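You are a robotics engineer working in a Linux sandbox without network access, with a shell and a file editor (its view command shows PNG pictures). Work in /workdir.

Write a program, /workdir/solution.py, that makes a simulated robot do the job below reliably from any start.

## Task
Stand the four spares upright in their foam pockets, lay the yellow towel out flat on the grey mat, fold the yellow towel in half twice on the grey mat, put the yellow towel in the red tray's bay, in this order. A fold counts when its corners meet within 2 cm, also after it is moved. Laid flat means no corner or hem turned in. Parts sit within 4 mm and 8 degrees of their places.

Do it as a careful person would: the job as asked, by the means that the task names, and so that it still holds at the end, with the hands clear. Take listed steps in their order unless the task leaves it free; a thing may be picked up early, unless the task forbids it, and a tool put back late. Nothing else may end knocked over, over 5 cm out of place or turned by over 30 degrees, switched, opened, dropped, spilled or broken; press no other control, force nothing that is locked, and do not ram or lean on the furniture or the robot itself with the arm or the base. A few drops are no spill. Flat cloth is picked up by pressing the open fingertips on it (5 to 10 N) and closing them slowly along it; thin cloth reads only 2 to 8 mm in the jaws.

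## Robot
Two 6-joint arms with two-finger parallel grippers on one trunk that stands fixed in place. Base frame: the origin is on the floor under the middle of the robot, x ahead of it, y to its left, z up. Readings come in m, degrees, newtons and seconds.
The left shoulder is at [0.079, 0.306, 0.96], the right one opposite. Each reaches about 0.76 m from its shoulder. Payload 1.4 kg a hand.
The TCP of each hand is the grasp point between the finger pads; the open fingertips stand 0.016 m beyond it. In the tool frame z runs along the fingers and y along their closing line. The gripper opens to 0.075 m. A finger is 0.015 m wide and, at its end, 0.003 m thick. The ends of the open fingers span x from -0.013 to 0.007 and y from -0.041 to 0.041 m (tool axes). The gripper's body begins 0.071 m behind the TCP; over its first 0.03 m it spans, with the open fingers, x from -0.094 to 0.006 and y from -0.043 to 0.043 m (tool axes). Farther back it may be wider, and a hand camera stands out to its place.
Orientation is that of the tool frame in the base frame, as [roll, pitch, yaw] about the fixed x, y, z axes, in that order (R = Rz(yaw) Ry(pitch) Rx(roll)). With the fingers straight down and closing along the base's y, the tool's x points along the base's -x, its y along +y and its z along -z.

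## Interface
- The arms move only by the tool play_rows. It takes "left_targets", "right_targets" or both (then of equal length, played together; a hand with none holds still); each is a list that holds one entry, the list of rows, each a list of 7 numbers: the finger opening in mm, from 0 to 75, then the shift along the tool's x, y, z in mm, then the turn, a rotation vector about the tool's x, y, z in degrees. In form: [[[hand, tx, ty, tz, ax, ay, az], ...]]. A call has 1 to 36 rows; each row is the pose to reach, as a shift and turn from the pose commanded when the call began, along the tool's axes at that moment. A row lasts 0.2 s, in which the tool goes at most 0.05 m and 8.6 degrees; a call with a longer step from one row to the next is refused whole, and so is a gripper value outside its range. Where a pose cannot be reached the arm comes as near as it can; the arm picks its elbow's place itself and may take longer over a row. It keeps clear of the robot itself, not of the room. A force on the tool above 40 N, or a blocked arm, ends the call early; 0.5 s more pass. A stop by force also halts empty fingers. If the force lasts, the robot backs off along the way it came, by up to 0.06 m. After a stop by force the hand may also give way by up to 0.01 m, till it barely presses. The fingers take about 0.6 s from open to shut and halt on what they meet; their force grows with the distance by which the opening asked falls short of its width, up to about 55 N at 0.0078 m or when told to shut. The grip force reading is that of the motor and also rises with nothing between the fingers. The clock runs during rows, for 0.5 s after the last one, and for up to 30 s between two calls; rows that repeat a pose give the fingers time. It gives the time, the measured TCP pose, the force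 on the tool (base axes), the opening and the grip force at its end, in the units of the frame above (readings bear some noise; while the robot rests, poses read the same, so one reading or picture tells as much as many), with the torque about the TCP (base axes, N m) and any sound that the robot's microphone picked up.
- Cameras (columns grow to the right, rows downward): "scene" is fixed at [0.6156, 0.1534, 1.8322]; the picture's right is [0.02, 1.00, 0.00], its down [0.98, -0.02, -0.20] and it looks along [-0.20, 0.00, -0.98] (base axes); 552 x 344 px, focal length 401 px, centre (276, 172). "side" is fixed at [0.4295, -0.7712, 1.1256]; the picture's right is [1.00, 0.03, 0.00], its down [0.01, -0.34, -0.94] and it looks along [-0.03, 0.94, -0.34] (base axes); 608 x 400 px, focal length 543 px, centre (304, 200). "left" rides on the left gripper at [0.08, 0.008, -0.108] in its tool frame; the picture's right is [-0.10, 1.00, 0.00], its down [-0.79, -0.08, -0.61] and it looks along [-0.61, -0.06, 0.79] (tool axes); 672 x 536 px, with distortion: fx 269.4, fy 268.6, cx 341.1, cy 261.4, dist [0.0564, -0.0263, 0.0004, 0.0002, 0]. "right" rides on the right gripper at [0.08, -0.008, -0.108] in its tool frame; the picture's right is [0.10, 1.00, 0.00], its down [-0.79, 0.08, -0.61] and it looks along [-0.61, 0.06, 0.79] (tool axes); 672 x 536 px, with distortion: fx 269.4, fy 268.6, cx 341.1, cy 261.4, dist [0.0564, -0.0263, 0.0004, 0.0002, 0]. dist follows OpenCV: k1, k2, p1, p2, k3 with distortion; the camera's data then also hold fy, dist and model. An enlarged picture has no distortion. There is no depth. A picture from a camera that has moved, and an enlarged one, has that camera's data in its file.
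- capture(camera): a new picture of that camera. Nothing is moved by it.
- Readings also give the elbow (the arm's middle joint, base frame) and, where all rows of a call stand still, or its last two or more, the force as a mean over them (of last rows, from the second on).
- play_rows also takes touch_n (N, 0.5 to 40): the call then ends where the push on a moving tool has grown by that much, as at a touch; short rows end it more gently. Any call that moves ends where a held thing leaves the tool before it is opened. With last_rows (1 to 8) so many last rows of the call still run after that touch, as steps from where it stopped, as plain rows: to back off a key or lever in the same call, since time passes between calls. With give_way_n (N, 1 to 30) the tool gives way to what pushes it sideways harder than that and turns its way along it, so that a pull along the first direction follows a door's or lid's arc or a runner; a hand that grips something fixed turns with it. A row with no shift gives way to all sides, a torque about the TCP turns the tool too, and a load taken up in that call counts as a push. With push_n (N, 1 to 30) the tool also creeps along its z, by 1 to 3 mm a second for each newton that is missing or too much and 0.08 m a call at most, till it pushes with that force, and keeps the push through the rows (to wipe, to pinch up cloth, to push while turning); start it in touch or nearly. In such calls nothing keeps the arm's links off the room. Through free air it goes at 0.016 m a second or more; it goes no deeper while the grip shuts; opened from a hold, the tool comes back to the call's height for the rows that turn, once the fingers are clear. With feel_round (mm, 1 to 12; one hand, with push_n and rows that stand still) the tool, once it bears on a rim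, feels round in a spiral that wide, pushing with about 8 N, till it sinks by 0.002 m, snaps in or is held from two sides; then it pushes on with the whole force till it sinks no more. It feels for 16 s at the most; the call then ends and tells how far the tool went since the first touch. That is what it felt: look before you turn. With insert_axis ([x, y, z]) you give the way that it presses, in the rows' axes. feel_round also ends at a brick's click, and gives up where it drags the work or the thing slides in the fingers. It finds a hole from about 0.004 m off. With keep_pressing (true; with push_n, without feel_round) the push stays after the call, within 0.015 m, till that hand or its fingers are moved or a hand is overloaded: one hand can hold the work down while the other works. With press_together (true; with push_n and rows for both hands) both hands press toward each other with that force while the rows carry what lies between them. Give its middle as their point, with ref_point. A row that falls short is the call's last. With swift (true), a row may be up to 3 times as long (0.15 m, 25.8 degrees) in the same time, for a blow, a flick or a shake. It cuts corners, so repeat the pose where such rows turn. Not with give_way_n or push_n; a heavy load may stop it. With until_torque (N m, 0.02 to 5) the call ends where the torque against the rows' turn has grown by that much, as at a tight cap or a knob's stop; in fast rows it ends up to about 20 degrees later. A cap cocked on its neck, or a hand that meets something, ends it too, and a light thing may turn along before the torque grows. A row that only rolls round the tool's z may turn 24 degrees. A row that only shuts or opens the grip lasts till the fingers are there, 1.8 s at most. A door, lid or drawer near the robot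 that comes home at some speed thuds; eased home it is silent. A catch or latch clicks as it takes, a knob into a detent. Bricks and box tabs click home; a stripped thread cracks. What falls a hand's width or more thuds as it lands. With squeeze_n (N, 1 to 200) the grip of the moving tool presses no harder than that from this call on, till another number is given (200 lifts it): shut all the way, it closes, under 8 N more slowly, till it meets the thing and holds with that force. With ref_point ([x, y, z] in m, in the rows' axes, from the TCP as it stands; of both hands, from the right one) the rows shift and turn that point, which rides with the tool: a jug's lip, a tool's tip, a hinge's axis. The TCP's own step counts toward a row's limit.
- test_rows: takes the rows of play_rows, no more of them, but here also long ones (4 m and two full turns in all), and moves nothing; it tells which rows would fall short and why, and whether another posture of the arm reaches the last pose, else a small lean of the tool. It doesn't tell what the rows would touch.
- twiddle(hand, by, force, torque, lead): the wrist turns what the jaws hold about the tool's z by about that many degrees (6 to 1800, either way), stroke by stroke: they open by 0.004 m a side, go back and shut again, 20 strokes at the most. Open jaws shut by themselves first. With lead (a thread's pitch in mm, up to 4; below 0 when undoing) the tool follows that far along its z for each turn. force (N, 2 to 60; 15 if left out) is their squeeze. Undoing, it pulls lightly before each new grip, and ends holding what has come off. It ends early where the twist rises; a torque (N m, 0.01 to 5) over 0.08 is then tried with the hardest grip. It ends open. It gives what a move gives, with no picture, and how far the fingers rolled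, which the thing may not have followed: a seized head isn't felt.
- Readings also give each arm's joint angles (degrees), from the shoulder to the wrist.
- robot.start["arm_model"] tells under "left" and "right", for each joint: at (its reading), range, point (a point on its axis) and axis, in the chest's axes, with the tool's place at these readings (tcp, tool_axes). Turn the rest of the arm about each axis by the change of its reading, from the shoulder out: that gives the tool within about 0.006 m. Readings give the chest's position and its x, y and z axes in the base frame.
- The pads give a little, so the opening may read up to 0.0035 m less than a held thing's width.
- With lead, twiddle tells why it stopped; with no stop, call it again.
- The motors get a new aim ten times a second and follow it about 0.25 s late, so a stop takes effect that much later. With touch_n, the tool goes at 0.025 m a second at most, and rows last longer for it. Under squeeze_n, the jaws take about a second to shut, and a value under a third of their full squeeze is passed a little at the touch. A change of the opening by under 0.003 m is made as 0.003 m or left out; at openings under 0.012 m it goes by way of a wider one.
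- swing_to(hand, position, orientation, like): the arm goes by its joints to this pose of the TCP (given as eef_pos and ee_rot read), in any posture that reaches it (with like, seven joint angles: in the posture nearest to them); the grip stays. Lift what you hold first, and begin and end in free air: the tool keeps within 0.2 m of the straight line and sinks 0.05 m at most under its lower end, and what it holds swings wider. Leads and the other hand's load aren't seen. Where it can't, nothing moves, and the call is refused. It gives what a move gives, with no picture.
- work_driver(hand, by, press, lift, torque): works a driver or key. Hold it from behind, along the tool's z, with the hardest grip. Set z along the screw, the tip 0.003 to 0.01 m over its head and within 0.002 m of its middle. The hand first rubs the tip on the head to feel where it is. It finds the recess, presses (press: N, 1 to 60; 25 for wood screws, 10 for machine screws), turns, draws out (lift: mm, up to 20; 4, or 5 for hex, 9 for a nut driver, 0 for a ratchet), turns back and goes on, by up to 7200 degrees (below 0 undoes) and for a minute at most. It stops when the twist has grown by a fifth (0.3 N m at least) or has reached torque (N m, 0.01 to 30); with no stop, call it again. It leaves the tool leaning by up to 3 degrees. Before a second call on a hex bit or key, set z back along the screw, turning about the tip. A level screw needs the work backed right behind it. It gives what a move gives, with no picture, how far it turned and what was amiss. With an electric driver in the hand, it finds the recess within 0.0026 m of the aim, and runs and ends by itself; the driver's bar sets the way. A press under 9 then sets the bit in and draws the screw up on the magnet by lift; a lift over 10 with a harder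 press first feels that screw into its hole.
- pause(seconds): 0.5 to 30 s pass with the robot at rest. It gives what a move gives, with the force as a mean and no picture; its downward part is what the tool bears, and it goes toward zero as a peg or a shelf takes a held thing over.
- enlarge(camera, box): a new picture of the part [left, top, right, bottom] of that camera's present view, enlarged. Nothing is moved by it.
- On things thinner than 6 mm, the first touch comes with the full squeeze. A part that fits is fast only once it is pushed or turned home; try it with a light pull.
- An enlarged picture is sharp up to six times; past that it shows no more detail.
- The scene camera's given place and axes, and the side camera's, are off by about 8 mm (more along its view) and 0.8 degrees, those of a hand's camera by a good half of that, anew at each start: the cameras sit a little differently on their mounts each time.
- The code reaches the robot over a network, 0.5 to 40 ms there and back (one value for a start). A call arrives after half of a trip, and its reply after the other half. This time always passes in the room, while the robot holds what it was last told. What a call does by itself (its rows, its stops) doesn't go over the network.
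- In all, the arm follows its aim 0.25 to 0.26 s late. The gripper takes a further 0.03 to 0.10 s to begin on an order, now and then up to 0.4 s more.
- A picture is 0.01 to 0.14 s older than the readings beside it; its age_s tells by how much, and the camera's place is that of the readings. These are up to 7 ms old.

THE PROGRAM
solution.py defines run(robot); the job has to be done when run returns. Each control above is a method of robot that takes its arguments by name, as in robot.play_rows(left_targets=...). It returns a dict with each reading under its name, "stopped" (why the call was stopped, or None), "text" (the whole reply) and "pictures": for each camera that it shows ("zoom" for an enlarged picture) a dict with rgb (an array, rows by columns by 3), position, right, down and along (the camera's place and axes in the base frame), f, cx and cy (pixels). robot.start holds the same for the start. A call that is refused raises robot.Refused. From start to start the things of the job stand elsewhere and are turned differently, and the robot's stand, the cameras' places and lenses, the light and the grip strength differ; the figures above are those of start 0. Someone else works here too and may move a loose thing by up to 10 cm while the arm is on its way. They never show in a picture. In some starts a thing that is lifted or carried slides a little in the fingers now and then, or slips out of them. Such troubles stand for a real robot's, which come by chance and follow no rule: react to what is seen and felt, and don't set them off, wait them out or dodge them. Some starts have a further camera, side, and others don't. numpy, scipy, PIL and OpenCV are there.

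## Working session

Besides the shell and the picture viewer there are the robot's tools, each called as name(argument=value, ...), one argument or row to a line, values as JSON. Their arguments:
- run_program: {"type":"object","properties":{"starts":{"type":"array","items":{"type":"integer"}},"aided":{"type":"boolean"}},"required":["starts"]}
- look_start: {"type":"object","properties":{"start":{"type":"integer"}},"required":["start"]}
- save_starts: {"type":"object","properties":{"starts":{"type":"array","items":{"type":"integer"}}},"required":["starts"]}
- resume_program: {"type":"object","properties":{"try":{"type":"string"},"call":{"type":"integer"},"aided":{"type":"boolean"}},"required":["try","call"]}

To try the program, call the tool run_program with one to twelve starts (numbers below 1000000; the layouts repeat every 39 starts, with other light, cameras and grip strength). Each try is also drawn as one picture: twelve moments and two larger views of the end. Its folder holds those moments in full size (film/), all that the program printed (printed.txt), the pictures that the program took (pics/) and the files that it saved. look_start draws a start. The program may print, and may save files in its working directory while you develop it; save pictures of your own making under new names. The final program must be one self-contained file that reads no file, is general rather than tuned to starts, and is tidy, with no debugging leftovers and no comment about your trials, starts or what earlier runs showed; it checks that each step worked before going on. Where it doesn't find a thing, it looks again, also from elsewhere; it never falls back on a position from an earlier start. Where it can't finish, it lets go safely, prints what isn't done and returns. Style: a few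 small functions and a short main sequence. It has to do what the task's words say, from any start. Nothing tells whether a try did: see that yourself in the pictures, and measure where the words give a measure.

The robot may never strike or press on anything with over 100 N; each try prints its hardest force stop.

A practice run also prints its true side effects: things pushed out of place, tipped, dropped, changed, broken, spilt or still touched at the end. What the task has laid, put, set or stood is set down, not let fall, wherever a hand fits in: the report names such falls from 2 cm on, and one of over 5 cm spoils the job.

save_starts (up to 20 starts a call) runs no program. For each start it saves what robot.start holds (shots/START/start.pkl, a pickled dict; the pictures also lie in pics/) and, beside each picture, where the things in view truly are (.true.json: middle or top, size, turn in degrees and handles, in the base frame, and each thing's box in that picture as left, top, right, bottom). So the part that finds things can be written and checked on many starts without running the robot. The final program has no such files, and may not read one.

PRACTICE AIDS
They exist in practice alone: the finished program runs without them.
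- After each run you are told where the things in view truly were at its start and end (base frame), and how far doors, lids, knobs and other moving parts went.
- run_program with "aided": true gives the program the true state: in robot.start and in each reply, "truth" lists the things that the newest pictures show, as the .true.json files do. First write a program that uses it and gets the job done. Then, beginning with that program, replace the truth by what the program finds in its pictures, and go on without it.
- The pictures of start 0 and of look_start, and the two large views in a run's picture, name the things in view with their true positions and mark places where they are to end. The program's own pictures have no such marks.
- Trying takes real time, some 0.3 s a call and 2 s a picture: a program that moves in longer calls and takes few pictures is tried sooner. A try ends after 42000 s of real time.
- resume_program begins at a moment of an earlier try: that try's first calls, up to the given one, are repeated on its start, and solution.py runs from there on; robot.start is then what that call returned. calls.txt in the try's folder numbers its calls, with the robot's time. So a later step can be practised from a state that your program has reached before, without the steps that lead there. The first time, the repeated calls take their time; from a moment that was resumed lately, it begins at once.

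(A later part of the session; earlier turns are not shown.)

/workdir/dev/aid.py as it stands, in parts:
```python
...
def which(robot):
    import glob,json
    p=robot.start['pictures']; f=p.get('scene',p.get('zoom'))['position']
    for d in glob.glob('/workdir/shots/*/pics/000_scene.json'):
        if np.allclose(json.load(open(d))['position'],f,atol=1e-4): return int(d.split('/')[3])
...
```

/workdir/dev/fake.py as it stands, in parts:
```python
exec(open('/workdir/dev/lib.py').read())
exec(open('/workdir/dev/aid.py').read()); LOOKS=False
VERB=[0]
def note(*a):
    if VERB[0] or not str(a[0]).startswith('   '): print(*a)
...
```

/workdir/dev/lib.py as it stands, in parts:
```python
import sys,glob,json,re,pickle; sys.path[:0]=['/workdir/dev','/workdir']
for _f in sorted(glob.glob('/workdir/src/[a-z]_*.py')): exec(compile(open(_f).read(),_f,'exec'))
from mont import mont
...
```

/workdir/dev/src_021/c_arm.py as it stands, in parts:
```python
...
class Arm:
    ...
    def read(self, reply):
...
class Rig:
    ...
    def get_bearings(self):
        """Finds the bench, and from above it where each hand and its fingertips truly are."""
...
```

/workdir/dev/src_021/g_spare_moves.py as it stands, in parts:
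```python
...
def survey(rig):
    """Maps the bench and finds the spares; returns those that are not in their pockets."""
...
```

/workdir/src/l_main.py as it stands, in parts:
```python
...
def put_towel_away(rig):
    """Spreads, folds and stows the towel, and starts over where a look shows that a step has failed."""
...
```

```bash
cd /workdir; cat src/d_room.py src/h_outline.py src/i_cloth.py
```

```text
# ---------------------------------------------------------------- room for the hands

@functools.cache
def hand_points(opening):
    """Points on the outside of a hand, in tool axes from the middle between its fingertips."""
    points = [[0.087 + a, b, -0.133 + c] for a, b, c in 0.017 * np.r_[np.eye(3), -np.eye(3)]]
    points += [[x, 0, -0.135] for x in (0.02, 0.045)]
    for up in (0.0, 0.008, 0.016, 0.026, 0.04, 0.056, 0.071):
        back, thick = np.interp(up, [0, 0.04, 0.058, 0.071], [0.009, 0.04, 0.06, 0.094]), 0.003 + 0.54 * up
        for x in np.linspace(0.007, -back, 2 + int(back / 0.012)):
            points += [[x, side * (opening / 2 + t), -up] for side in (-1, 1) for t in (0, thick / 2, thick)]
    points += [[x, y, -0.08] for x in (-0.094, -0.044, 0.006) for y in (-0.043, 0, 0.043)]
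    points += [[-0.044 + 0.035 * a, 0.035 * b, -up] for a, b, _ in map(heading, range(6)) for up in (0.13, 0.19)]
    return np.array(points)


class Terrain:
    """A map of the heights on the bench."""

    STEP, MIDDLE, SIZE = 0.002, np.array([0.5, 0.1, TABLE]), (1.0, 1.6)

    def __init__(self, bench, spares):
        self.grid = level_grid(self.MIDDLE, self.SIZE, self.STEP)
        self.table = Rect(bench.mat.point(TABLE_SHIFT, 0), bench.mat.yaw, TABLE_SIZE)
        walled = np.abs(self.table.local(self.grid)[..., 1]) > TABLE_SIZE[1] / 2 + 0.01
        self.tops = np.where(walled, TABLE + 0.17, TABLE).astype(np.float32)
        for rect in (bench.board, bench.tray, bench.foam, bench.bay, Rect(DECK_TOP * Z, 0, DECK_SIZE)):
            self.cover(rect.corners(), rect.centre[2])
        for spare in spares:
            self.cover(placed(bench.foam.pose, section(spare.size + 0.005) + spare.pocket * Y), POCKET_FLOOR)

    def cells(self, points):
        cells = np.rint((np.asarray(points)[..., :2] - self.grid[0, 0, :2]) / self.STEP).astype(np.int32)
        return np.clip(cells, 0, np.subtract(self.tops.shape, 1), dtype=np.int32)

    def cover(self, points, top):
        cv2.fillConvexPoly(self.tops, cv2.convexHull(self.cells(points)[:, ::-1].copy()), float(top))

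    def heap_up(self, view, colour, height):
        """Adds the heaps of cloth of this colour that a view shows."""
        mask = (view.classes_at(view.project(self.grid + 0.015 * Z)) & colour > 0).astype(np.uint8)
        mask = cv2.morphologyEx(mask, cv2.MORPH_CLOSE, np.ones((5, 5)))
        depth = cv2.distanceTransform(cv2.morphologyEx(mask, cv2.MORPH_OPEN, np.ones((13, 13))), cv2.DIST_L2, 3)
        self.tops = np.maximum(self.tops, TABLE + np.minimum(height, np.sqrt(depth * self.STEP * 2.2 * height)))

    def including(self, spares):
        terrain = copy.copy(self)
        terrain.tops = self.tops.copy()
        for points in (placed(spare.pose, spare.hull) for spare in spares if spare.pose):
            terrain.cover(points, points[:, 2].max())
        return terrain

    def at(self, points):
        cells = self.cells(points)
        return self.tops[cells[..., 0], cells[..., 1]]

    def gaps(self, points, margin=0.0):
        """How high points are above the highest ground within a margin."""
        shifts = margin * np.array([X, Y, -X, -Y]) if margin else [0.0]
        return points[..., 2] - np.max([self.at(points + shift) for shift in shifts], 0)

    def hides(self, points):
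        return self.gaps(points, 0.006) < -0.004


# ---------------------------------------------------------------- the towel's outline

TOWEL_SIZE = (0.275, 0.37)
LAYER = 0.003


class Corner:
    """A point of the outline, the two edges that leave it, and how far it is from a crisp right angle."""

    def __init__(self, point, edges, flaw):
        self.point, self.edges, self.flaw = point, edges, flaw
        self.inward = unit(edges[0] + edges[1])


class Outline:
    """The outline of the towel in a view, as points every 2 mm, anticlockwise."""

    def __init__(self, view, height=TABLE + LAYER):
        mask = cv2.morphologyEx((view.classes == YELLOW).astype(np.uint8), cv2.MORPH_OPEN, np.ones((3, 3)))
        mask = cv2.resize(cv2.GaussianBlur(mask * 255, (0, 0), 0.7), None, fx=3, fy=3)
        contours = cv2.findContours((mask > 128).astype(np.uint8), cv2.RETR_EXTERNAL, cv2.CHAIN_APPROX_NONE)[0]
        if not contours:
            raise Trouble("the towel is not in view")
        pixels = (max(contours, key=cv2.contourArea)[:, 0] - 1) / 3
        ring = ndimage.gaussian_filter1d(view.on_level(pixels, height), 2, axis=0, mode="wrap")
        area = np.cross(ring, np.roll(ring, -1, 0))[:, 2].sum() / 2
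        ring, self.area = ring[::int(np.sign(area))], abs(area)
        way = np.r_[0, np.cumsum(np.linalg.norm(np.diff(ring, axis=0), axis=1))]
        self.points = np.transpose([np.interp(np.arange(0, way[-1], 0.002), way, c) for c in ring.T])
        self.view, self.centre = view, self.points.mean(0)

    def corners(self):
        """The outline's jutting points, the crispest first."""
        def edge(sign):
            near, middle, far = (np.roll(self.points, -sign * k, 0) for k in (3, 11, 20))
            along = (far - near) / np.linalg.norm(far - near, axis=1, keepdims=True).clip(1e-6)
            return along, sum(np.abs(np.cross(along, p - near)[:, 2]) for p in (middle, self.points))

        (ahead, bend_ahead), (behind, bend_behind) = edge(1), edge(-1)
        angle = np.arctan2(np.cross(ahead, behind)[:, 2], (ahead * behind).sum(1)) % (2 * np.pi)
        flaw = np.abs(angle - np.pi / 2) / 0.3 + (bend_ahead + bend_behind) / 0.006
        best = (flaw == ndimage.minimum_filter1d(flaw, 21, mode="wrap")) & (angle < 2.6)
        found = [Corner(self.points[i], (ahead[i], behind[i]), flaw[i]) for i in np.flatnonzero(best)]
        return sorted(found, key=lambda corner: corner.flaw)

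    def bulk(self, point):
        """How much of the ground round a point the towel covers."""
        near = level_grid(point, (0.2, 0.2), 0.005)
        near = near[np.linalg.norm(near - point, axis=2) < 0.1]
        return np.mean(self.view.classes_at(self.view.project(near)) == YELLOW)

    def tip(self, outward):
        return self.points[(self.points @ outward).argmax()]

    def nearest(self, point):
        return self.points[np.linalg.norm(self.points - point, axis=1).argmin()]

    def box(self):
        """The smallest rectangle round the outline, with its first axis nearest to x."""
        centre, size, degrees = cv2.minAreaRect(self.points[:, :2].astype(np.float32) * 1000)
        quarters = round(degrees / 90)
        size = np.roll(size, quarters) / 1000
        return Rect([*np.divide(centre, 1000), self.centre[2]], np.radians(degrees - 90 * quarters), size)

    def exposure(self, corner, edge):
        """How much of the hem that leaves a corner along this edge can be followed in the picture, from 0 to 1."""
        along, aside = np.arange(0.02, 0.2, 0.002), np.arange(-22, 23) * 0.001
        grid = corner.point + along[:, None, None] * edge + aside[None, :, None] * np.cross(Z, edge)
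        tone = self.view.sample(self.view.tone, self.view.project(grid))
        shade = ndimage.gaussian_filter(tone[..., 2] + 0.3 * tone[..., 1], (2.5, 0.5))
        line, step = np.abs(shade - ndimage.median_filter(shade, (1, 13))), np.abs(np.gradient(shade, axis=1))
        total = -300 * np.abs(aside)
        for i, evidence in enumerate(np.minimum(np.maximum(line, 2 * step) / 0.07, 1)):
            total = evidence + (np.maximum(total, ndimage.maximum_filter1d(total, 3) - 0.3) if i % 2 else total)
        return total.max() / len(along)


# ---------------------------------------------------------------- taking cloth

INSET = 0.014  # how far from a corner its hem is pinched


def leaning(R, toward, lean):
    """A hand that is turned so that its fingers point this much more toward a level direction."""
    return turn(np.cross(toward, Z) * lean) @ R


class Pinch:
    """A way to take a hem: one finger on the mat outside it, the other pressing on the cloth, tab beyond it.

    The hand's camera is to point to the side of camera if it can. In a steady pinch the hand follows the
    closing, so that the pressing finger keeps its place; on several layers it also leans over as it closes,
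    so that the other finger stays on the mat and gets under them all."""

    def __init__(self, rig, hand, hem, inward, camera=None, layers=1, tab=0.024, steady=False, cost=0.0):
        arm, gap = rig.arm[hand], P["gap"] if steady else 0.011
        self.hand, self.layers, self.tab, self.steady, self.cost = hand, layers, tab, steady, np.inf
        self.inward, self.thickness = unit(at_height(inward, 0)), layers * LAYER + P["loose"] * (layers > 1)
        self.hem, self.scoop = at_height(hem, rig.terrain.at(hem + 0.01 * self.inward)), P["scoop"] * (layers > 1)
        camera, ways = arm.base - self.hem if camera is None else camera, []
        for closing in (self.inward, -self.inward):
            wrong_side = hand_down(closing)[:, 0] @ camera < 0
            for pitch, lean in itertools.product(np.arange(-5, 6) * 0.14, (0, 0.1, 0.2, -0.1)[:4 - (layers > 1)]):
                price = cost + abs(pitch) + 3 * abs(lean) + wrong_side
                ways.append((price, closing, pitch, lean + np.arctan2(self.thickness, tab + gap)))
        for price, self.closing, self.pitch, self.lean in sorted(ways, key=first):
            self.opening = (tab + gap) / np.cos(self.lean)
            pose = self.pose()
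            room = rig.terrain.gaps(placed(pose, hand_points(round(self.opening, 3))), 0.002).min()
            if room > -0.006 and arm.reaches(pose) and arm.reaches((pose[0] + 0.02 * (self.inward + Z), pose[1]), 0.06):
                self.cost = price
                break

    def pose(self, width=1.0):
        """The hand's pose when the fingers have closed to this width."""
        width = np.clip(width, max(0.006, self.thickness), self.opening) if self.steady else self.opening
        lean = max(self.lean, min(np.arcsin(self.thickness / width), self.scoop))
        up = max(np.sin(lean) * width / 2, self.thickness - np.sin(lean) * width / 2) + abs(np.sin(self.pitch)) * 0.008
        return (self.hem + self.inward * (self.tab - np.cos(lean) * width / 2) + up * Z,
                leaning(hand_down(self.closing, self.pitch), self.inward, lean))

    def check(self, view):
        """Makes sure by the hand's view that the towel is still there; a steady pinch takes its hem from it."""
        steps = np.arange(-0.025, 0.025, 0.0005)
        yellow = view.classes_at(view.project(self.hem + LAYER * Z + np.outer(steps, self.inward))) == YELLOW
        note("   hem", round(steps[yellow.argmax()] * 1000, 1), yellow.mean().round(2))  #dbg
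        if not yellow.any() or self.steady and yellow.all():
            raise Trouble("the towel is not where it was seen")
        if self.steady and abs(steps[yellow.argmax()]) < 0.012:
            self.hem = self.hem + steps[yellow.argmax()] * self.inward


def hem_pinch(rig, hand, corner, edge, **options):
    """The pinch of one of a corner's edges, close to the corner."""
    inward = corner.inward - edge * (corner.inward @ edge)
    return Pinch(rig, hand, corner.point + INSET * edge, inward, **options)


def corner_pinch(rig, hand, corner):
    """The easiest way for this hand to take the corner."""
    ways = [Pinch(rig, hand, corner.point, corner.inward, tab=0.03)]
    if ways[0].cost > 0.3:
        ways += [hem_pinch(rig, hand, corner, edge, cost=0.15) for edge in corner.edges]
    return min(ways, key=lambda pinch: pinch.cost)


def holds_cloth(arm, layers=1):
    return arm.opening == 0 and arm.width > {1: 0.0009, 2: 0.003, 4: 0.0076}[layers]


def check_hold(rig, hands):
    if not all(holds_cloth(rig.arm[hand]) for hand in hands):
        raise Trouble("the towel is not in the fingers")


def close_on_cloth(rig, pinches):
    """Presses the open fingers down and closes them slowly, with a push for the finger that rubs on the mat."""
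    steps = int((max(pinch.opening for pinch in pinches) - 0.014) / 0.004) + 1
    press = np.r_[0.5, 0.85, 0.9, 0.9, np.linspace(0.9, 1.1, steps + 4)] * P["press"]
    push = np.r_[0, 0, 0, 0, [P["push"]] * (steps + 4)]
    paths, openings, forces = {}, {}, {}
    for pinch in pinches:
        arm = rig.arm[pinch.hand]
        lower = min(0, (arm.pose[0] - pinch.pose()[0])[2]) - 0.0015
        widths = np.r_[[pinch.opening] * 4, np.linspace(pinch.opening, 0.014, steps + 1), 0, 0, 0]
        paths[pinch.hand] = [arm.true.solve(raised(pinch.pose(w), lower), arm.q, arm.true.safe) for w in widths]
        openings[pinch.hand] = widths
        forces[pinch.hand] = np.outer(push * (pinch.layers > 1), pinch.inward) - np.outer(press, Z)
    rig.play(paths, openings, forces)
    rig.grip(list(paths), 0.0, squeeze_n=200)


def undo(rig, pinch):
    """Opens a pinch the way it was closed, so that the cloth lies down where it is, and lifts the hand."""
    arm, widths = rig.arm[pinch.hand], np.linspace(0.014, pinch.opening + 0.004, 8)
    rig.move({pinch.hand: raised(pinch.pose(0), P["undo"])}, step=0.012)
    if LOOKS: rig.look(pinch.hand); glance(rig, "placed")  #dbg
    path = [arm.true.solve(raised(pinch.pose(w), P["undo"]), arm.q, arm.true.safe) for w in widths]
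    rig.play({pinch.hand: path}, {pinch.hand: widths})
    if LOOKS: rig.look(pinch.hand); glance(rig, "opened")  #dbg
    rig.lift([pinch.hand], 0.055, step=0.02)


def take(rig, *pinches):
    """Carries out pinches and lifts the cloth a little."""
    if any(pinch.cost == np.inf for pinch in pinches):
        raise Trouble("the towel's hem cannot be reached")

    def above(height):
        return {pinch.hand: raised(pinch.pose(), height) for pinch in pinches}

    for pinch in pinches:
        rig.arm[pinch.hand].opening = pinch.opening
        note("pinch", pinch.hand, rel(rig, pinch.hem), pinch.inward, round(pinch.cost, 2), pinch.steady, pinch.tab, "pitch", round(np.degrees(pinch.pitch)), "lean", round(np.degrees(pinch.lean)))  #dbg
    rig.travel(above(0.06), squeeze_n=200)
    for pinch in pinches:
        pinch.check(rig.look(pinch.hand))
    rig.move(above(0.025), step=0.025)
    rig.settle(above(0.025), 0.006, 1)
    if any(norm(rig.arm[hand].pose[0] - goal[0]) > 0.02 for hand, goal in above(0.025).items()):
        raise Trouble("the hand did not get to the towel's hem")
    rig.move(above(0.0), step=0.007)
    if LOOKS and pinches[0].steady: [rig.look(p.hand) for p in pinches]  #dbg
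    close_on_cloth(rig, pinches)
    if LOOKS and pinches[0].steady: [rig.look(p.hand) for p in pinches]; glance(rig, "closed")  #dbg
    rig.move({p.hand: (rig.arm[p.hand].pose[0] + 0.03 * Z + 0.012 * p.inward, p.pose(0)[1]) for p in pinches}, 0.015)
    note("   held", [(rig.arm[p.hand].width, rig.arm[p.hand].squeeze) for p in pinches])  #dbg
    if pinches[0].layers > 1 and not holds_cloth(rig.arm[pinches[0].hand], pinches[0].layers):
        undo(rig, pinches[0])
        raise Trouble("the pinch missed a layer of the towel")
    if not all(holds_cloth(rig.arm[pinch.hand]) for pinch in pinches):
        rig.move(above(0.012), step=0.015)
        let_go(rig, {pinch.hand: -pinch.inward for pinch in pinches})
        raise Trouble("the pinch missed the towel")


def carry(rig, ways, step=0.03):
    if rig.move(ways, step):
        check_hold(rig, ways)
        raise Trouble("a move with the towel was stopped")
    check_hold(rig, ways)


def let_go(rig, outward):
    """Opens the hands a little and takes them up and outward, so that the ends that they held lie down."""
    rig.grip(list(outward), max(rig.arm[hand].width for hand in outward) + 0.013)
    ways = {}
    for hand, direction in outward.items():
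        p, R = rig.arm[hand].pose[0], rig.arm[hand].aim[1]
        back = unit(Z + max(0.0, direction @ R[:, 2] / R[2, 2]) * direction)
        ways[hand] = [(p + out * direction + up * back, R) for out, up in ((0.008, 0.014), (0.02, 0.035), (0.02, 0.06))]
    rig.move(ways, step=0.015)


def put_down(rig):
    """Lowers whatever part of the towel is still held onto the middle of the mat, and lets go."""
    holding = [hand for hand in HANDS if holds_cloth(rig.arm[hand])]
    for hand in holding[:1]:
        rig.grip([OTHER[hand]], 0.03)
        rig.park([OTHER[hand]])
        (p, R), middle = rig.arm[hand].pose, work_centre(rig) - 0.03 * X
        rig.move({hand: [(at_height(p, max(p[2], TABLE + 0.3)), R), (middle - 0.08 * SIDE[hand] * Y + 0.42 * Z, R),
                         (middle + 0.12 * SIDE[hand] * Y + 0.025 * Z, R)]})
        let_go(rig, {hand: SIDE[hand] * Y})


def work_centre(rig):
    """Where the towel is to lie: on the mat, between the tray and the board, as near the robot as there is room."""
    bench = rig.bench
    near = max(0.30, bench.mat.corners()[:, 0].min() + 0.02)
    right, left = bench.tray.corners()[:, 1].max(), bench.board.corners()[:, 1].min()
    y = max((right + left) / 2, min(right + 0.045 + TOWEL_SIZE[1] / 2, left - 0.012 - TOWEL_SIZE[1] / 2))
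    return np.array([near + TOWEL_SIZE[0] / 2, y, TABLE])


def see_towel(rig, free=HANDS):
    """Parks the free hands and finds the towel's outline, in a view that holds all of it."""
    rig.park(free)
    view = rig.overview(work_centre(rig) - 0.03 * X, 0.27)
    outline = Outline(view) if np.mean(view.classes == YELLOW) > 0.01 else None
    if not outline or not view.holds(view.project(outline.points), 3).all():
        outline = Outline(rig.overview(Outline(rig.overview(work_centre(rig), 0.55)).box().centre, 0.27))
    report(rig, outline)  #dbg
    return outline
```

```bash
cd /workdir; cat src/j_towel.py src/k_folds.py src/l_main.py
```

```text
# ---------------------------------------------------------------- spreading the towel

DIAGONAL = norm(TOWEL_SIZE)


def take_any_corner(rig, outline):
    """Takes the crisp corner that juts out most and has not just been missed; returns the hand."""
    tried = rig.missed
    for corner in sorted(outline.corners()[:8], key=lambda c: c.flaw + 20 * outline.bulk(c.point)):
        if all(norm(corner.point - point) > 0.02 for point in tried):
            pinch = min((corner_pinch(rig, hand, corner) for hand in HANDS), key=lambda way: way.cost)
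            if pinch.cost < np.inf:
                tried.append(corner.point)
                take(rig, pinch)
                tried.clear()
                return pinch.hand
    tried.clear()
    raise Trouble("no corner of the towel can be reached")


def take_second_corner(rig, holder, choose, outline=None):
    """While one hand holds the towel, the other takes the corner that choose finds; tells whether it did."""
    for _ in range(2):
        corner = choose(outline or see_towel(rig, [OTHER[holder]]))
        pinch, outline = corner and corner_pinch(rig, OTHER[holder], corner), None
        if not pinch or pinch.cost == np.inf:
            break
        try:
            take(rig, pinch)
            return True
        except Trouble as trouble:
            note("TROUBLE", trouble)  #dbg
            check_hold(rig, [holder])
    note("TROUBLE no second corner")  #dbg
    return False


def take_lowest_corner(rig, holder):
    """Hangs the towel from one hand, trails its lowest corner on the mat, and takes that with the other."""
    arm, way = rig.arm[holder], unit([0.22, 0.26 * SIDE[holder], 0])
    start = work_centre(rig) - 0.09 * X - 0.14 * SIDE[holder] * Y
    start[1] += SIDE[holder] * max(0.0, norm((start - arm.base)[:2]) - 0.62) * 1.2
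    R = hand_down(way * SIDE[holder])

    def lowest(outline):
        return min(outline.corners(), key=lambda corner: corner.point @ way + 0.015 * min(corner.flaw, 4))

    rig.park([OTHER[holder]])
    for length in (DIAGONAL, 0.37):
        rise = [(at_height(arm.pose[0], max(arm.pose[0][2], TABLE + 0.15)), arm.aim[1]),
                (at_height(work_centre(rig), TABLE + 0.35), R), (start + (length + 0.015) * Z, R)]
        carry(rig, {holder: rise}, step=0.04)
        trail = ((0.08, 0.04), (0.2, 0.13), (0.36, 0.31))
        carry(rig, {holder: [(start + ahead * way + (length - down) * Z, R) for ahead, down in trail]})
        outline = see_towel(rig, [])
        note("trail", round(length, 2), round((arm.pose[0] - lowest(outline).point) @ way, 3), round(lowest(outline).flaw, 1))  #dbg
        if (arm.pose[0] - lowest(outline).point) @ way > 0.24:
            break
    return take_second_corner(rig, holder, lowest, outline)


def long_hem(outline, end):
    """The corner whose long hem runs to this end of the towel's diagonal, with that hem's exposure."""
    found = []
    for corner in outline.corners():
        line = at_height(end - corner.point, 0)
        edge = max(corner.edges, key=lambda e: e @ line)
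        if corner.flaw < 3.5 and 0.26 < norm(line) < 0.41 and edge @ unit(line) > 0.86 and line[0] > 0.07:
            found.append((outline.exposure(corner, edge), corner))
    note("hems", end, [(round(float(s), 2), c.point[:2].round(3).tolist()) for s, c in found])  #dbg
    return max(found, key=first, default=(0.7, None))


def take_upper_flap(rig, line):
    """Lays down the towel that hangs by its diagonal, and changes one grip for the corner of the upper flap.

    Returns the hand that kept its grip, and whether the other has the corner."""
    line.lay(0.2, 0.055, lean=0.35)
    outline = see_towel(rig, [])
    holder = max(HANDS, key=lambda hand: long_hem(outline, rig.arm[hand].pose[0])[0])
    rig.grip([OTHER[holder]], 0.03)
    return holder, take_second_corner(rig, holder, lambda seen: long_hem(seen, rig.arm[holder].pose[0])[1])


def take_long_side(rig, outline):
    """Takes both ends of a long side if the towel lies nearly open; tells whether it did."""
    corners, pairs = outline.corners() if outline.area > 0.65 * np.prod(TOWEL_SIZE) else [], []
    for a, b in itertools.permutations(corners, 2):
        line = a.point - b.point
        if line[1] > 0.15 and -0.07 < norm(line) - TOWEL_SIZE[1] < 0.02:
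            along = {"left": max(a.edges, key=lambda e: -e @ line), "right": max(b.edges, key=lambda e: e @ line)}
            if min(-along["left"] @ unit(line), along["right"] @ unit(line)) > 0.88:
                pinches = [hem_pinch(rig, hand, corner, along[hand], camera=-along[hand])
                           for hand, corner in zip(HANDS, (a, b))]
                pairs.append((a.flaw + b.flaw + 3 * sum(pinch.cost for pinch in pinches), pinches))
    cost, pinches = min(pairs, key=first, default=(np.inf, None))
    if cost < 12:
        take(rig, *pinches)
    return cost < 12


class Line:
    """The towel hanging from both hands, pulled taut between them."""

    def __init__(self, rig):
        self.rig, self.centre = rig, work_centre(rig) - TOWEL_SIZE[0] / 2 * X
        line = rig.arm["left"].pose[0] - rig.arm["right"].pose[0]
        square = turn(Z * (np.pi / 2 - bearing(line)))
        closings = {hand: unit(at_height(square @ rig.arm[hand].aim[1][:, 1], 0)) for hand in HANDS}
        self.turns = {hand: hand_down(c[0] * X if abs(c[0]) > 0.42 else c) for hand, c in closings.items()}
        self.span, top = max(0.22, norm(line) - 0.02), TOWEL_SIZE[0] + 0.02
        rising = {hand: (at_height(arm.pose[0], max(arm.pose[0][2], TABLE + 0.12)), arm.aim[1])
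                  for hand, arm in rig.arm.items()}
        carry(rig, {hand: [rising[hand], self.pose(hand, -0.02, top)] for hand in HANDS})
        while self.span < DIAGONAL and self.gap() > self.span - 0.011:
            self.span += 0.022
            carry(rig, {hand: self.pose(hand, -0.02, top) for hand in HANDS})
        note("stretch", round(self.span, 3), round(self.gap(), 3), [np.degrees(bearing(R[:, 1])).round() for R in self.turns.values()])  #dbg
        self.span = self.gap() - 0.003

    def gap(self):
        return norm(self.rig.arm["left"].pose[0] - self.rig.arm["right"].pose[0])

    def pose(self, hand, ahead, height, lean=0.0):
        place = self.centre + [ahead, SIDE[hand] * self.span / 2, height]
        return place, turn(-SIDE[hand] * lean * X) @ self.turns[hand]

    def lay(self, depth, end_height, lean=0.0):
        """Draws the hands away from the robot and down, so that cloth of this depth settles behind them."""
        way = [(-0.05, depth + 0.02), (0.01, depth - 0.015), (0.55 * depth, 0.48 * depth),
               (depth - 0.02, 0.022 + end_height, lean), (depth, end_height, lean)]
        carry(self.rig, {hand: [self.pose(hand, *point) for point in way] for hand in HANDS})


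def find_long_side(rig, holder):
    """From a hold anywhere on the towel, works on until the hands hold a long side; returns its line."""
    misses = 0
    for _ in range(6):
        taken = take_lowest_corner(rig, holder)
        line = taken and Line(rig)
        if taken and line.span > 0.39:
            holder, taken = take_upper_flap(rig, line)
            line = taken and Line(rig)
            if taken and 0.29 < line.span < 0.385:
                return line
        if not taken:
            misses += 1
            if misses == 2:
                break
        elif 0.325 < line.span < 0.385:
            return line
        else:
            rig.grip([holder], 0.03)
            holder = OTHER[holder]
    raise Trouble("no long side of the towel was found")


def spread_towel(rig, outline):
    """Hangs the towel up by a long side and lays it out on the mat."""
    line = Line(rig) if take_long_side(rig, outline) else find_long_side(rig, take_any_corner(rig, outline))
    line.lay(TOWEL_SIZE[0] - 0.02, 0.008)
    let_go(rig, {hand: X for hand in HANDS})


def lies_flat(rig, outline):
    """Whether the towel shows as its full rectangle, with four crisp corners and square to the robot."""
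    box, corners = outline.box(), outline.corners()[:4]
    missing = max(min(norm(corner.point - point) for corner in corners) for point in box.corners())
    note("flat?", box.size, round(np.degrees(box.yaw), 1), round(outline.area / np.prod(TOWEL_SIZE), 3), round(missing, 4), [round(float(c.flaw), 1) for c in corners], rig.bench.mat.outside(outline.points).max().round(4), box.centre - work_centre(rig))  #dbg
    return (outline.area > 0.985 * np.prod(TOWEL_SIZE) and missing < 0.017 and corners[-1].flaw < 1.7
            and abs(box.yaw) < 0.14 and np.abs(box.size - TOWEL_SIZE - 0.006).max() < 0.014)


# ---------------------------------------------------------------- folding and stowing

def lay_over(rig, goals, across, layers):
    """Carries the held cloth across in an arch and lets go of it at the goals, which follow the hem beneath.

    The fingers come to point back along the cloth, so that its hem is not bent up."""
    ways, ends, reach, lean = {}, {}, P["reach%d" % layers], P["lean%d" % layers]
    for hand, (b, R, _) in goals.items():
        a = b - max(reach, (b - rig.arm[hand].pose[0]) @ across) * across
        arch = [(a + (b - a) * along + reach * up * Z, leaning(R, -across, lean * min(1, 1.4 * along)))
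                for along, up in P["arch%d" % layers]]
        ways[hand] = [pose for pose in arch if (pose[0] - rig.arm[hand].pose[0]) @ across > 0]
    carry(rig, ways, step=0.025)
    glance(rig, "arched")  #dbg
    for hand, (b, R, hem) in goals.items():
        seen = Outline(rig.look(hand), TABLE + layers * LAYER).points
        seen = seen[np.abs(np.cross(seen - b, across)[:, 2]) < 0.04]
        shift = (seen @ across).max(initial=-np.inf) - hem @ across
        note("   beneath", hand, round(shift * 1000, 1))  #dbg
        ends[hand] = b + (shift if abs(shift) < 0.025 else 0) * across + P["end%d" % layers] * Z, leaning(R, -across, lean)
    carry(rig, ends, step=0.01)
    rig.settle(ends, 0.004, 1)
    if LOOKS: [rig.look(hand) for hand in ends]; glance(rig, "placed"); note("   lean", [np.degrees(np.arcsin(-rig.arm[h].pose[1][:, 2] @ across)).round() for h in ends])  #dbg
    let_go(rig, {hand: across for hand in ends})
    glance(rig, "let go")  #dbg


def fold_away(rig, outline):
    """Lifts the near long side, draws the towel toward the robot, and lays that side on the far one."""
    ahead, left, _ = outline.box().axes.T
    near = {hand: outline.tip(SIDE[hand] * left - ahead) for hand in HANDS}
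    pinches = [Pinch(rig, hand, outline.nearest(near[hand] - INSET * SIDE[hand] * left), ahead, SIDE[hand] * left,
                     tab=P["tab1"], steady=True) for hand in HANDS]
    take(rig, *pinches)
    span = norm(rig.arm["left"].pose[0] - rig.arm["right"].pose[0])
    drawn = np.array([max(0.24, rig.bench.mat.corners()[:, 0].min() - 0.045), work_centre(rig)[1], TABLE + 0.14])
    turns = {pinch.hand: hand_down(X * np.sign(pinch.closing[0])) for pinch in pinches}
    carry(rig, {hand: [(drawn + [out, SIDE[hand] * span / 2, 0], turns[hand]) for out in (0.07, 0)] for hand in HANDS},
          step=0.025)
    outline, goals = Outline(rig.overview(work_centre(rig) - 0.08 * X, 0.24)), {}
    glance(rig, "drawn")  #dbg
    ends = {hand: outline.tip(SIDE[hand] * Y + 1.5 * X) for hand in HANDS}
    if abs(norm(ends["left"] - ends["right"]) - TOWEL_SIZE[1] - 0.006) > 0.02:
        raise Trouble("the towel's far corners are not in view")
    left = unit(ends["left"] - ends["right"])
    ahead, middle = np.cross(left, Z), at_height((ends["left"] + ends["right"]) / 2, TABLE)
    for hand in HANDS:
        goal = middle + SIDE[hand] * (span / 2 + 0.002) * left - P["short1"][hand] * ahead
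        goals[hand] = goal, turn(Z * bearing(ahead)) @ turns[hand], ends[hand]
        note("FOLD", hand, "start", rel(rig, near[hand]), "end", rel(rig, ends[hand]), "b", rel(rig, goal), "w", rig.arm[hand].width)  #dbg
    lay_over(rig, goals, ahead, 1)


def fold_across(rig, outline):
    """Folds the right end of the strip onto the left one."""
    ahead, left, _ = outline.box().axes.T
    start, end = outline.tip(ahead - left), outline.tip(ahead + left)
    pinch = Pinch(rig, "left", outline.nearest(start - P["inset2"] * ahead), left, layers=2, tab=P["tab2"], steady=True)
    take(rig, pinch)
    hem = outline.nearest(end - P["inset2"] * ahead)
    goal = at_height(hem, TABLE) - P["short2"] * left + P["aside2"] * ahead
    note("FOLD left start", rel(rig, start), "end", rel(rig, end), "b", rel(rig, goal), "w", rig.arm["left"].width)  #dbg
    lay_over(rig, {"left": (goal, hand_down(pinch.closing), hem)}, left, 2)


def corner_hold(box):
    """The pose in which the open fingers rest on the folded towel, in line with its loose corner, in its frame."""
    diagonal = unit([*box.size, 0])
    return np.r_[box.size / 2, 4 * LAYER] - (P["pat"] + 0.0375) * diagonal, hand_down(-diagonal)


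def turn_bundle(rig, outline):
    """Presses on the folded towel and slides it round, so that the right hand reaches its loose corners."""
    arm, box, bench = rig.arm["left"], outline.box(), rig.bench
    goal = Rect([max(0.27, bench.mat.corners()[:, 0].min() + 0.015) + BUNDLE[1] / 2,
                 bench.tray.corners()[:, 1].max() + 0.04 + BUNDLE[0] / 2, TABLE], bench.bay.yaw + np.pi / 2, BUNDLE)
    way = [compose((at_height(box.centre + (goal.centre - box.centre) * shift, TABLE - 0.002),
                    turn(Z * (box.yaw + (goal.yaw - box.yaw) * twist))), corner_hold(box))
           for shift, twist in ((0, 0), (0.25, 0), (0.5, 0.4), (0.75, 0.8), (1, 1))]
    way = [(p, turn(Z * np.pi) @ R) for p, R in way]
    arm.opening = 0.075
    rig.travel({"left": raised(way[0], 0.045)})
    rig.move({"left": way[0]}, step=0.012)
    glance(rig, "pressed")  #dbg
    rig.move({"left": way[1:]}, step=0.018, forces={"left": -P["patn"] * Z})
    if LOOKS: rig.look("left"); glance(rig, "slid")  #dbg
    rig.lift(["left"], 0.05, step=0.02)


def stow(rig, outline):
    """Takes the folded towel by its four loose corners, hangs it over the bay and lays it in."""
    box, bay = outline.box(), rig.bench.bay
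    ahead, left, _ = box.axes.T
    hem = outline.nearest(outline.tip(left - ahead) - P["inset3"] * left)
    pinch = Pinch(rig, "right", hem, ahead, -left, layers=4, tab=P["tab3"], steady=True)
    take(rig, pinch)
    length = at_height(box.point(box.size[0] / 2, 0) - pinch.pose(0)[0], 0)

    def arc(points):
        p, R = pinch.pose(0)
        return {"right": [(p + along * length + up * norm(length) * Z, R) for along, up in points]}

    carry(rig, arc(P["lifting"]), step=0.025)
    spin = turn(Z * (bay.yaw - box.yaw))
    pinch.hem = bay.point(P["goal3"], 0) + spin @ at_height(pinch.hem - box.centre, 0)
    pinch.inward, pinch.closing, length = spin @ pinch.inward, spin @ pinch.closing, spin @ length
    carry(rig, arc(P["laying"][:1]), step=0.025)
    if LOOKS: rig.look("right"); glance(rig, "hanging")  #dbg
    carry(rig, arc(P["laying"][1:]), step=0.02)
    pinch.scoop = P["lean3"]
    undo(rig, pinch)
    if LOOKS: rig.look("right"); glance(rig, "left")  #dbg


# ---------------------------------------------------------------- the job

STRIP, BUNDLE = (0.141, 0.381), (0.144, 0.194)


def is_folded(outline, size):
    """Whether the towel shows as a full rectangle of this size; a layer that lies askew makes it larger."""
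    box = outline.box()
    excess = np.sort(box.size) - size
    note("folded?", (excess * 1000).round(1), round(outline.area / np.prod(box.size), 3))  #dbg
    return excess.min() > -P["under"] and excess.max() < P["excess"] and outline.area > P["fill"] * np.prod(box.size)


def next_step(rig, outline, last):
    """The step that the towel needs as it lies after the last one, or None if it is done."""
    if last is stow and is_folded(outline, BUNDLE) and rig.bench.bay.outside(outline.points).max() < 0.004:
        return None
    if rig.bench.mat.outside(outline.points).max() < 0.003:
        if last in (fold_across, turn_bundle, stow) and is_folded(outline, BUNDLE):
            return stow if outline.box().size[0] > outline.box().size[1] else turn_bundle
        if last in (fold_away, fold_across) and is_folded(outline, STRIP):
            return fold_across
        if lies_flat(rig, outline):
            return fold_away
    return spread_towel


def map_for_cloth(rig):
    wide = rig.overview(rig.bench.mat.centre, 0.5)
    rig.bench.follow(wide)
    rig.terrain = Terrain(rig.bench, rig.spares).including(rig.spares)
    rig.terrain.heap_up(wide, NAVY, 0.14)


def put_towel_away(rig):
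    """Spreads, folds and stows the towel, and starts over where a look shows that a step has failed."""
    steps = [None]
    for _ in range(30):
        try:
            outline = see_towel(rig)
            map_for_cloth(rig)
            step = next_step(rig, outline, steps[-1])
            if step is None:
                return True
            if rig.t > LIMIT or step.__name__ == P.get("until"): return outline  #dbg
            steps.append(spread_towel if steps[-3:] == [step] * 3 else step)
            note("STEP", steps[-1].__name__, rig.t)  #dbg
            steps[-1](rig, outline)
        except Trouble as trouble:
            print("Trying again:", trouble)
            note("TROUBLE", rig.t, trouble)  #dbg
            put_down(rig)
    return False
```

```bash
cd /workdir; cat src/g_spare_moves.py; cat dev/fl2.py; cat dev/lg.sh dev/ctx.sh
```

```text
# ---------------------------------------------------------------- moving the spares

# The toe's way into a pocket: how far it is ahead of its place and above the foam, and the spare's lean.
WAY_IN = ((-0.004, 0.007, 0.17), (-0.004, -0.0055, 0.17), (0.007, -0.0055, 0.17), (0.007, -0.0065, 0.12),
          (0.007, -0.0075, 0.07), (0.005, -0.0085, 0.025), (0.003, -0.0105, 0), (0, -0.018, 0))


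def places_to_look(rig, spare, last, wide):
    """Where a spare may be: where it last was, then where scene views of the board and beyond suggest."""
    others, bench = [s.pose[0] for s in rig.spares if s.pose], rig.bench
    if last:
        yield last[0]
    for centre in (bench.board.centre, None, bench.mat.centre, bench.tray.centre):
        view = wide if centre is None else rig.overview(centre, 0.23)
        yield from spare.sightings(view, rig.terrain, others)[:3]


def locate(rig, spare, last, wide):
    """The pose of a spare as close scene views show it, or None."""
    board, best, tried = rig.bench.board, (0, None), []
    others = [other.pose[0] for other in rig.spares if other.pose]
    for near in places_to_look(rig, spare, last, wide):
        if all(norm(near - place) > 0.01 for place in tried):
            tried.append(near)
            top = unit(Z + unit(at_height(near - board.point(np.clip(board.local(near)[0], -0.1, 0.1), 0), 0)))
            score, pose = spare.seek(rig.overview(near, 0.07), rig.terrain, near, top)
            if pose and score > best[0] and all(norm(pose[0] - other) > 0.022 for other in others):
                best = score, pose
            if best[0] > GOOD_FIT:
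                break
    return best[1]


def locate_from_hands(rig, spare):
    """The pose of a spare as the hands' cameras see it from a few places above the bench, or None."""
    for hand, ahead, aside in (("left", 0.3, 0.1), ("left", 0.3, -0.15), ("right", 0.3, 0.15), ("right", 0.3, -0.1)):
        rig.park([OTHER[hand]])
        rig.travel({hand: (at_height(rig.arm[hand].base + [ahead, aside, 0], 1.0), hand_down(Y))})
        view = rig.look(hand)
        places = spare.sightings(view, rig.terrain, [s.pose[0] for s in rig.spares if s.pose])
        pose = max((spare.seek(view, rig.terrain, near, Z) for near in places), key=first, default=(0, None))[1]
        if pose:
            return pose
    return None


def survey(rig):
    """Maps the bench and finds the spares; returns those that are not in their pockets."""
    rig.park()
    bench, wide = rig.bench, rig.overview(rig.bench.mat.centre, 0.5)
    bench.follow(wide)
    close, last = rig.overview(bench.foam.centre, 0.13), {spare: spare.pose for spare in rig.spares}
    for spare in rig.spares:
        spare.seated = spare.seated and spare.shows_at(close, spare.seat(bench.foam.pose))
        spare.pose = spare.seat(bench.foam.pose) if spare.seated else None
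    (centre, R), share = fit_foam(close, bench, rig.spares, spread(0.003, 0.003, 1e-4, 1e-4, 1e-4, 0.01))
    note("survey foam", ((centre - bench.foam.centre) * 1000).round(1), round(share, 2))  #dbg
    bench.tray = Rect(at_height(centre - FOAM_SHIFT * R[:, 0], TRAY_RIM), bearing(R[:, 0]), TRAY_SIZE)
    rig.terrain = Terrain(bench, rig.spares)
    rig.terrain.heap_up(wide, YELLOW, 0.075)
    rig.terrain.heap_up(wide, NAVY, 0.14)
    for spare in rig.spares:
        spare.pose = spare.pose or locate(rig, spare, last[spare], wide)
    for spare in rig.spares:
        spare.pose = spare.pose or locate_from_hands(rig, spare)
    tell(rig, "survey")  #dbg
    return [spare for spare in rig.spares if not spare.seated]


def close_look(rig, hand, centre, radius=0.055):
    return rig.enlarge(hand, rig.look(hand), centre, radius)


def way_up(pose, height):
    """The pose of a hand that is drawn back by this much, upward between the planes of its fingers."""
    closing = pose[1][:, 1]
    return pose[0] + height * unit(Z - closing[2] * closing), pose[1]


def approach(rig, spare):
    """Brings a hand above the spare and looks at it until the plan holds; returns the move."""
    move = plan_move(rig, spare)
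    for _ in range(4):
        hand, aimed = move.hand, compose(spare.pose, move.grasp)
        rig.park([OTHER[hand]])
        rig.arm[hand].opening = move.opening
        rig.travel({hand: way_up(aimed, 0.05)})
        if not spare.find_again(close_look(rig, hand, spare.pose[0]), rig.terrain):
            break
        tell(rig, "approach", spare)  #dbg
        move = plan_move(rig, spare, near=hand)
        goal = compose(spare.pose, move.grasp)
        if move.hand == hand and norm(goal[0] - aimed[0]) < 0.015 and norm(goal[1] - aimed[1]) < 0.6:
            return move
    raise Trouble(f"the {spare.name} is not where it was seen")


def holds_spare(arm):
    return arm.opening == 0 and arm.width > 0.02


def look_at_hold(move, radius=0.055):
    """Measures how the spare sits in the fingers, where it may have slid or swung; returns the view."""
    arm, spare = move.arm, move.spare
    if not holds_spare(arm):
        raise Trouble(f"the {spare.name} is not in the fingers")
    view = close_look(move.rig, move.hand, compose(arm.pose, inverse(move.grasp))[0], radius)
    expected, pad = compose(arm.pose, inverse(move.grasp)), placed(arm.pose, -0.008 * Z)
    best = FAIR_FIT, expected
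    for swing, slide in itertools.product((0, 0.3, -0.3, 0.7, -0.7), (0, 0.007, -0.007, 0.015)):
        guess = shifted(expected, np.r_[-slide * Z, swing * arm.pose[1][:, 1]], pad)
        best = max(best, spare.fit(view, move.rig.terrain, guess, [0.06] * 3), key=first)
        if best[0] > 1.5:
            break
    spare.pose = best[1]
    move.grasp, move.width = compose(inverse(spare.pose), arm.pose), arm.width
    note("   hold", round(best[0], 2), (arm.pose[1].T @ (spare.pose[0] - expected[0]) * 1000).round(1), np.degrees(arm.pose[1].T @ angle_of(spare.pose[1] @ expected[1].T)).round(1), arm.width); tell(move.rig, "hold", spare)  #dbg
    return view


def pick_up(move):
    rig, hand, goal = move.rig, move.hand, compose(move.spare.pose, move.grasp)
    rig.move({hand: [way_up(goal, 0.025), goal]}, step=0.015, opening=move.opening)
    rig.settle({hand: goal}, 0.006, 1)
    if (move.arm.pose[0] - goal[0])[2] > 0.009:
        raise Trouble(f"the fingers did not get round the {move.spare.name}")
    rig.grip([hand], 0.0, squeeze_n=move.spare.squeeze)
    move.grasp = compose(inverse(move.spare.pose), move.arm.pose)
    move.grasp[0][:] -= move.grasp[1][:, 1] * (move.grasp[1][:, 1] @ move.grasp[0])
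    rig.lift([hand], 0.022, step=0.012)
    look_at_hold(move)
    if placed(inverse(move.grasp), move.spare.hull[:-1])[:, 2].min() > -0.006:
        raise Trouble(f"the {move.spare.name} has slid to the fingertips")


def release(move, play):
    move.rig.grip([move.hand], min(0.075, move.arm.width + play))
    move.rig.lift([move.hand], 0.05, step=0.02)


def set_down(move):
    """Sets the spare down on a clear place, and looks how it has come to rest."""
    rig, hand, spare = move.rig, move.hand, move.spare
    if not move.has_target():
        raise Trouble(f"there is no place for the {spare.name} as it is held")
    rig.move({hand: move.route()}, step=0.033)
    look_at_hold(move)
    goal = compose(move.target, move.grasp)
    rig.move({hand: [raised(goal, 0.008), raised(goal, -0.002)]}, step=0.008)
    if (move.arm.pose[0] - goal[0])[2] > 0.002:
        rig.move({hand: raised(goal, -0.004)})
    spare.pose = compose(move.arm.pose, inverse(move.grasp))
    release(move, 0.014)
    spare.find_again(close_look(rig, hand, spare.pose[0]), rig.terrain)
    tell(rig, "released", spare)  #dbg


def way_in(move, foam, toe):
    """Poses of the hand that lean the spare over a point of its foot's edge, the toe, dip that into the pocket,
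    slide it against the pocket's wall, stand the spare up about it and push it home."""
    spare, poses = move.spare, []
    centre, R = compose(spare.seat(foam), (0 * Z, move.rig.bench.foam.axes.T @ move.target[1]))
    pivot, axis = centre + R @ (toe - spare.size[2] / 2 * Z), R @ np.cross(Z, unit(toe / spare.size ** 2))
    for ahead, up, lean in WAY_IN:
        shift = (FOAM_TOP - POCKET_FLOOR + up) * Z + ahead * R @ (2 * toe / spare.size)
        poses.append(compose(shifted((centre, R), np.r_[shift, lean * axis], pivot), move.grasp))
    return poses


def toes(move):
    """The points of the foot's edge with which the hand can lead the spare in, the farthest from the arm first."""
    found, inward = [], unit(at_height(move.arm.base - move.target[0], 0))
    for toe in section(move.spare.size)[4::8] if not move.spare.round else section(move.spare.size)[::4]:
        dipped = way_in(move, move.rig.bench.foam.pose, toe)[1]
        if move.room(dipped, move.width, 0.002) > -0.002 and move.arm.reaches(dipped, 0.035):
            found.append((inward @ move.target[1] @ unit(toe), toe))
    return [toe for _, toe in sorted(found, key=first)]


def see_foam(move):
    """The foam's pose, from a view that also shows how the spare is held."""
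    view = look_at_hold(move, 0.075)
    foam, share = fit_foam(view, move.rig.bench, move.rig.spares, spread(0.003, 0.003, 0.001, 0.003, 0.003, 0.008))
    note("   line", round(share, 2), "foam", ((foam[0] - move.rig.bench.foam.centre) * 1000).round(1))  #dbg
    if share < 0.15:
        raise Trouble("the foam is not where it was seen")
    return foam


def insert(move):
    """Leads the spare into its pocket and lets go once it is felt and seen to stand there; tells whether it does."""
    rig, hand, spare = move.rig, move.hand, move.spare
    for attempt in range(4):
        choices = toes(move)[:3] if move.has_target() else []
        if not choices:
            break
        toe = choices[attempt % len(choices)]
        rig.move({hand: move.route() + way_in(move, rig.bench.foam.pose, toe)[:1]}, step=0.033)
        way = way_in(move, see_foam(move), toe)
        before = move.grasp  #dbg
        rig.move({hand: way}, step=0.003)
        foam = see_foam(move)
        trial_report(move, foam, toe, way, before, len(choices))  #dbg
        if (move.arm.pose[0] - way[-1][0])[2] < 0.0095 and spare.is_sunk(foam):
            release(move, 0.009)
            spare.seated = True
            return True
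        rig.lift([hand], 0.028, step=0.01)
    return False


def seat_spare(rig, spare):
    """Moves the spare, from one hand to the other and upright as needed, until it stands in its pocket."""
    for _ in range(6):
        if not spare.pose:
            break
        move = approach(rig, spare)
        try:
            pick_up(move)
            if move.aim == "pocket":
                if insert(move):
                    return
                move.aim = "stand"
            set_down(move)
        except Trouble:
            abandon(move)
            raise
    raise Trouble(f"the {spare.name} did not get to its pocket")


def abandon(move):
    """Sets a spare that is still held down on what lies under it, and takes the hand away."""
    if holds_spare(move.arm):
        points = placed(compose(move.arm.pose, inverse(move.grasp)), move.spare.hull)
        move.rig.lift([move.hand], -move.ground.gaps(points).min(), step=0.008)
    release(move, max(0.01, move.width - move.arm.width))


def stand_spares(rig):
    """Stands every spare in its pocket; tells whether they all are."""
    failures = dict.fromkeys(rig.spares, 0)

    def order(spare):
        in_the_way = spare.pose and spare.pose[0][1] < rig.bench.mat.centre[1] + 0.1
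        return spare.pose is None, failures[spare] // 2, not in_the_way

    for _ in range(16):
        loose = survey(rig)
        if not loose or min(failures[spare] for spare in loose) > 4:
            return not loose
        if rig.t > LIMIT: return False  #dbg
        for spare in sorted(loose, key=order):
            try:
                seat_spare(rig, spare)
            except Trouble as trouble:
                print("Trying again:", trouble)
                note("TROUBLE", rig.t, trouble)  #dbg
                failures[spare] += 1
                break
            if rig.t > LIMIT: break  #dbg
    return not survey(rig)
import sys,re,ast,numpy as np,itertools
for d in sys.argv[1:]:
    print('==',d); on=False
    for l in open(f'runs/{d}/log.txt'):
        if l.startswith('STEP'):
            on='spread' not in l; print(' ',l.strip()) if on else None
        elif on and l.startswith(('GLANCE','TOWEL')):
            m=re.search(r'\[\[.*?\]\]',l)
            if not m: continue
            C=np.array(ast.literal_eval(m.group(0))); D=sorted(round(float(np.linalg.norm(C[i]-C[j]))) for i,j in itertools.combinations(range(4),2))
            tag=' '.join(l.split()[:3]) if l.startswith('GL') else ' '.join(l.split()[:3])+' '+l[l.index('box'):l.index('at')]
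            print('    ',tag.ljust(40),m.group(0).replace(' ','').ljust(64),D[:2] if D[-1]>150 else D[-1],l[m.end():].strip()[:60] if l.startswith('GL') else '')
        elif on and l.startswith(('STOW w','TROUBLE','   beneath','pinch','STOP','   hem','   lean')): print('    ',l.strip()[:110])
for d in "$@"; do echo "== $d"; grep -E "^(TOWEL|STOP|SHORT|TROUBLE|END|flat|stretch|STOWED)" runs/$d/log.txt | awk '/^TOWEL/{o=$0; sub(/.*open /,"",o); split(o,a," "); s=s" |"$2"@"int($3)":"a[1]; next} /^stretch/{s=s" span"$3; next} /^flat/{next} {s=s" <"substr($0,1,60)">"} END{print s}'; done
# usage: ctx.sh run pattern before after
sed -E 's/np.float64//g; s/, /,/g; s/ +/ /g; s/ dq=.*//' runs/$1/log.txt | grep -v -E "^ (look)" | grep -E -B$3 -A$4 "$2" | cut -c1-175
```

```bash
cd /workdir; cp -r src dev/src_023; cat > solution.py <<'EOF'
import glob, traceback
for _f in sorted(glob.glob('/workdir/src/[a-z]_*.py'))+['/workdir/dev/aid.py']: exec(compile(open(_f).read(),_f,'exec'))
def run(robot):
    global LIMIT
    LIMIT=400
    note('WALL',time.ctime(),which(robot),P)
    rig=Rig(robot)
    try:
        rig.get_bearings(); survey(rig); note('RESULT',put_towel_away(rig) is True)
    except Exception: note('END',traceback.format_exc())
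    note('END',rig.t,time.ctime())
EOF
python -c "
exec(open('solution.py').read()); print('ok')"
```

```text
ok
```

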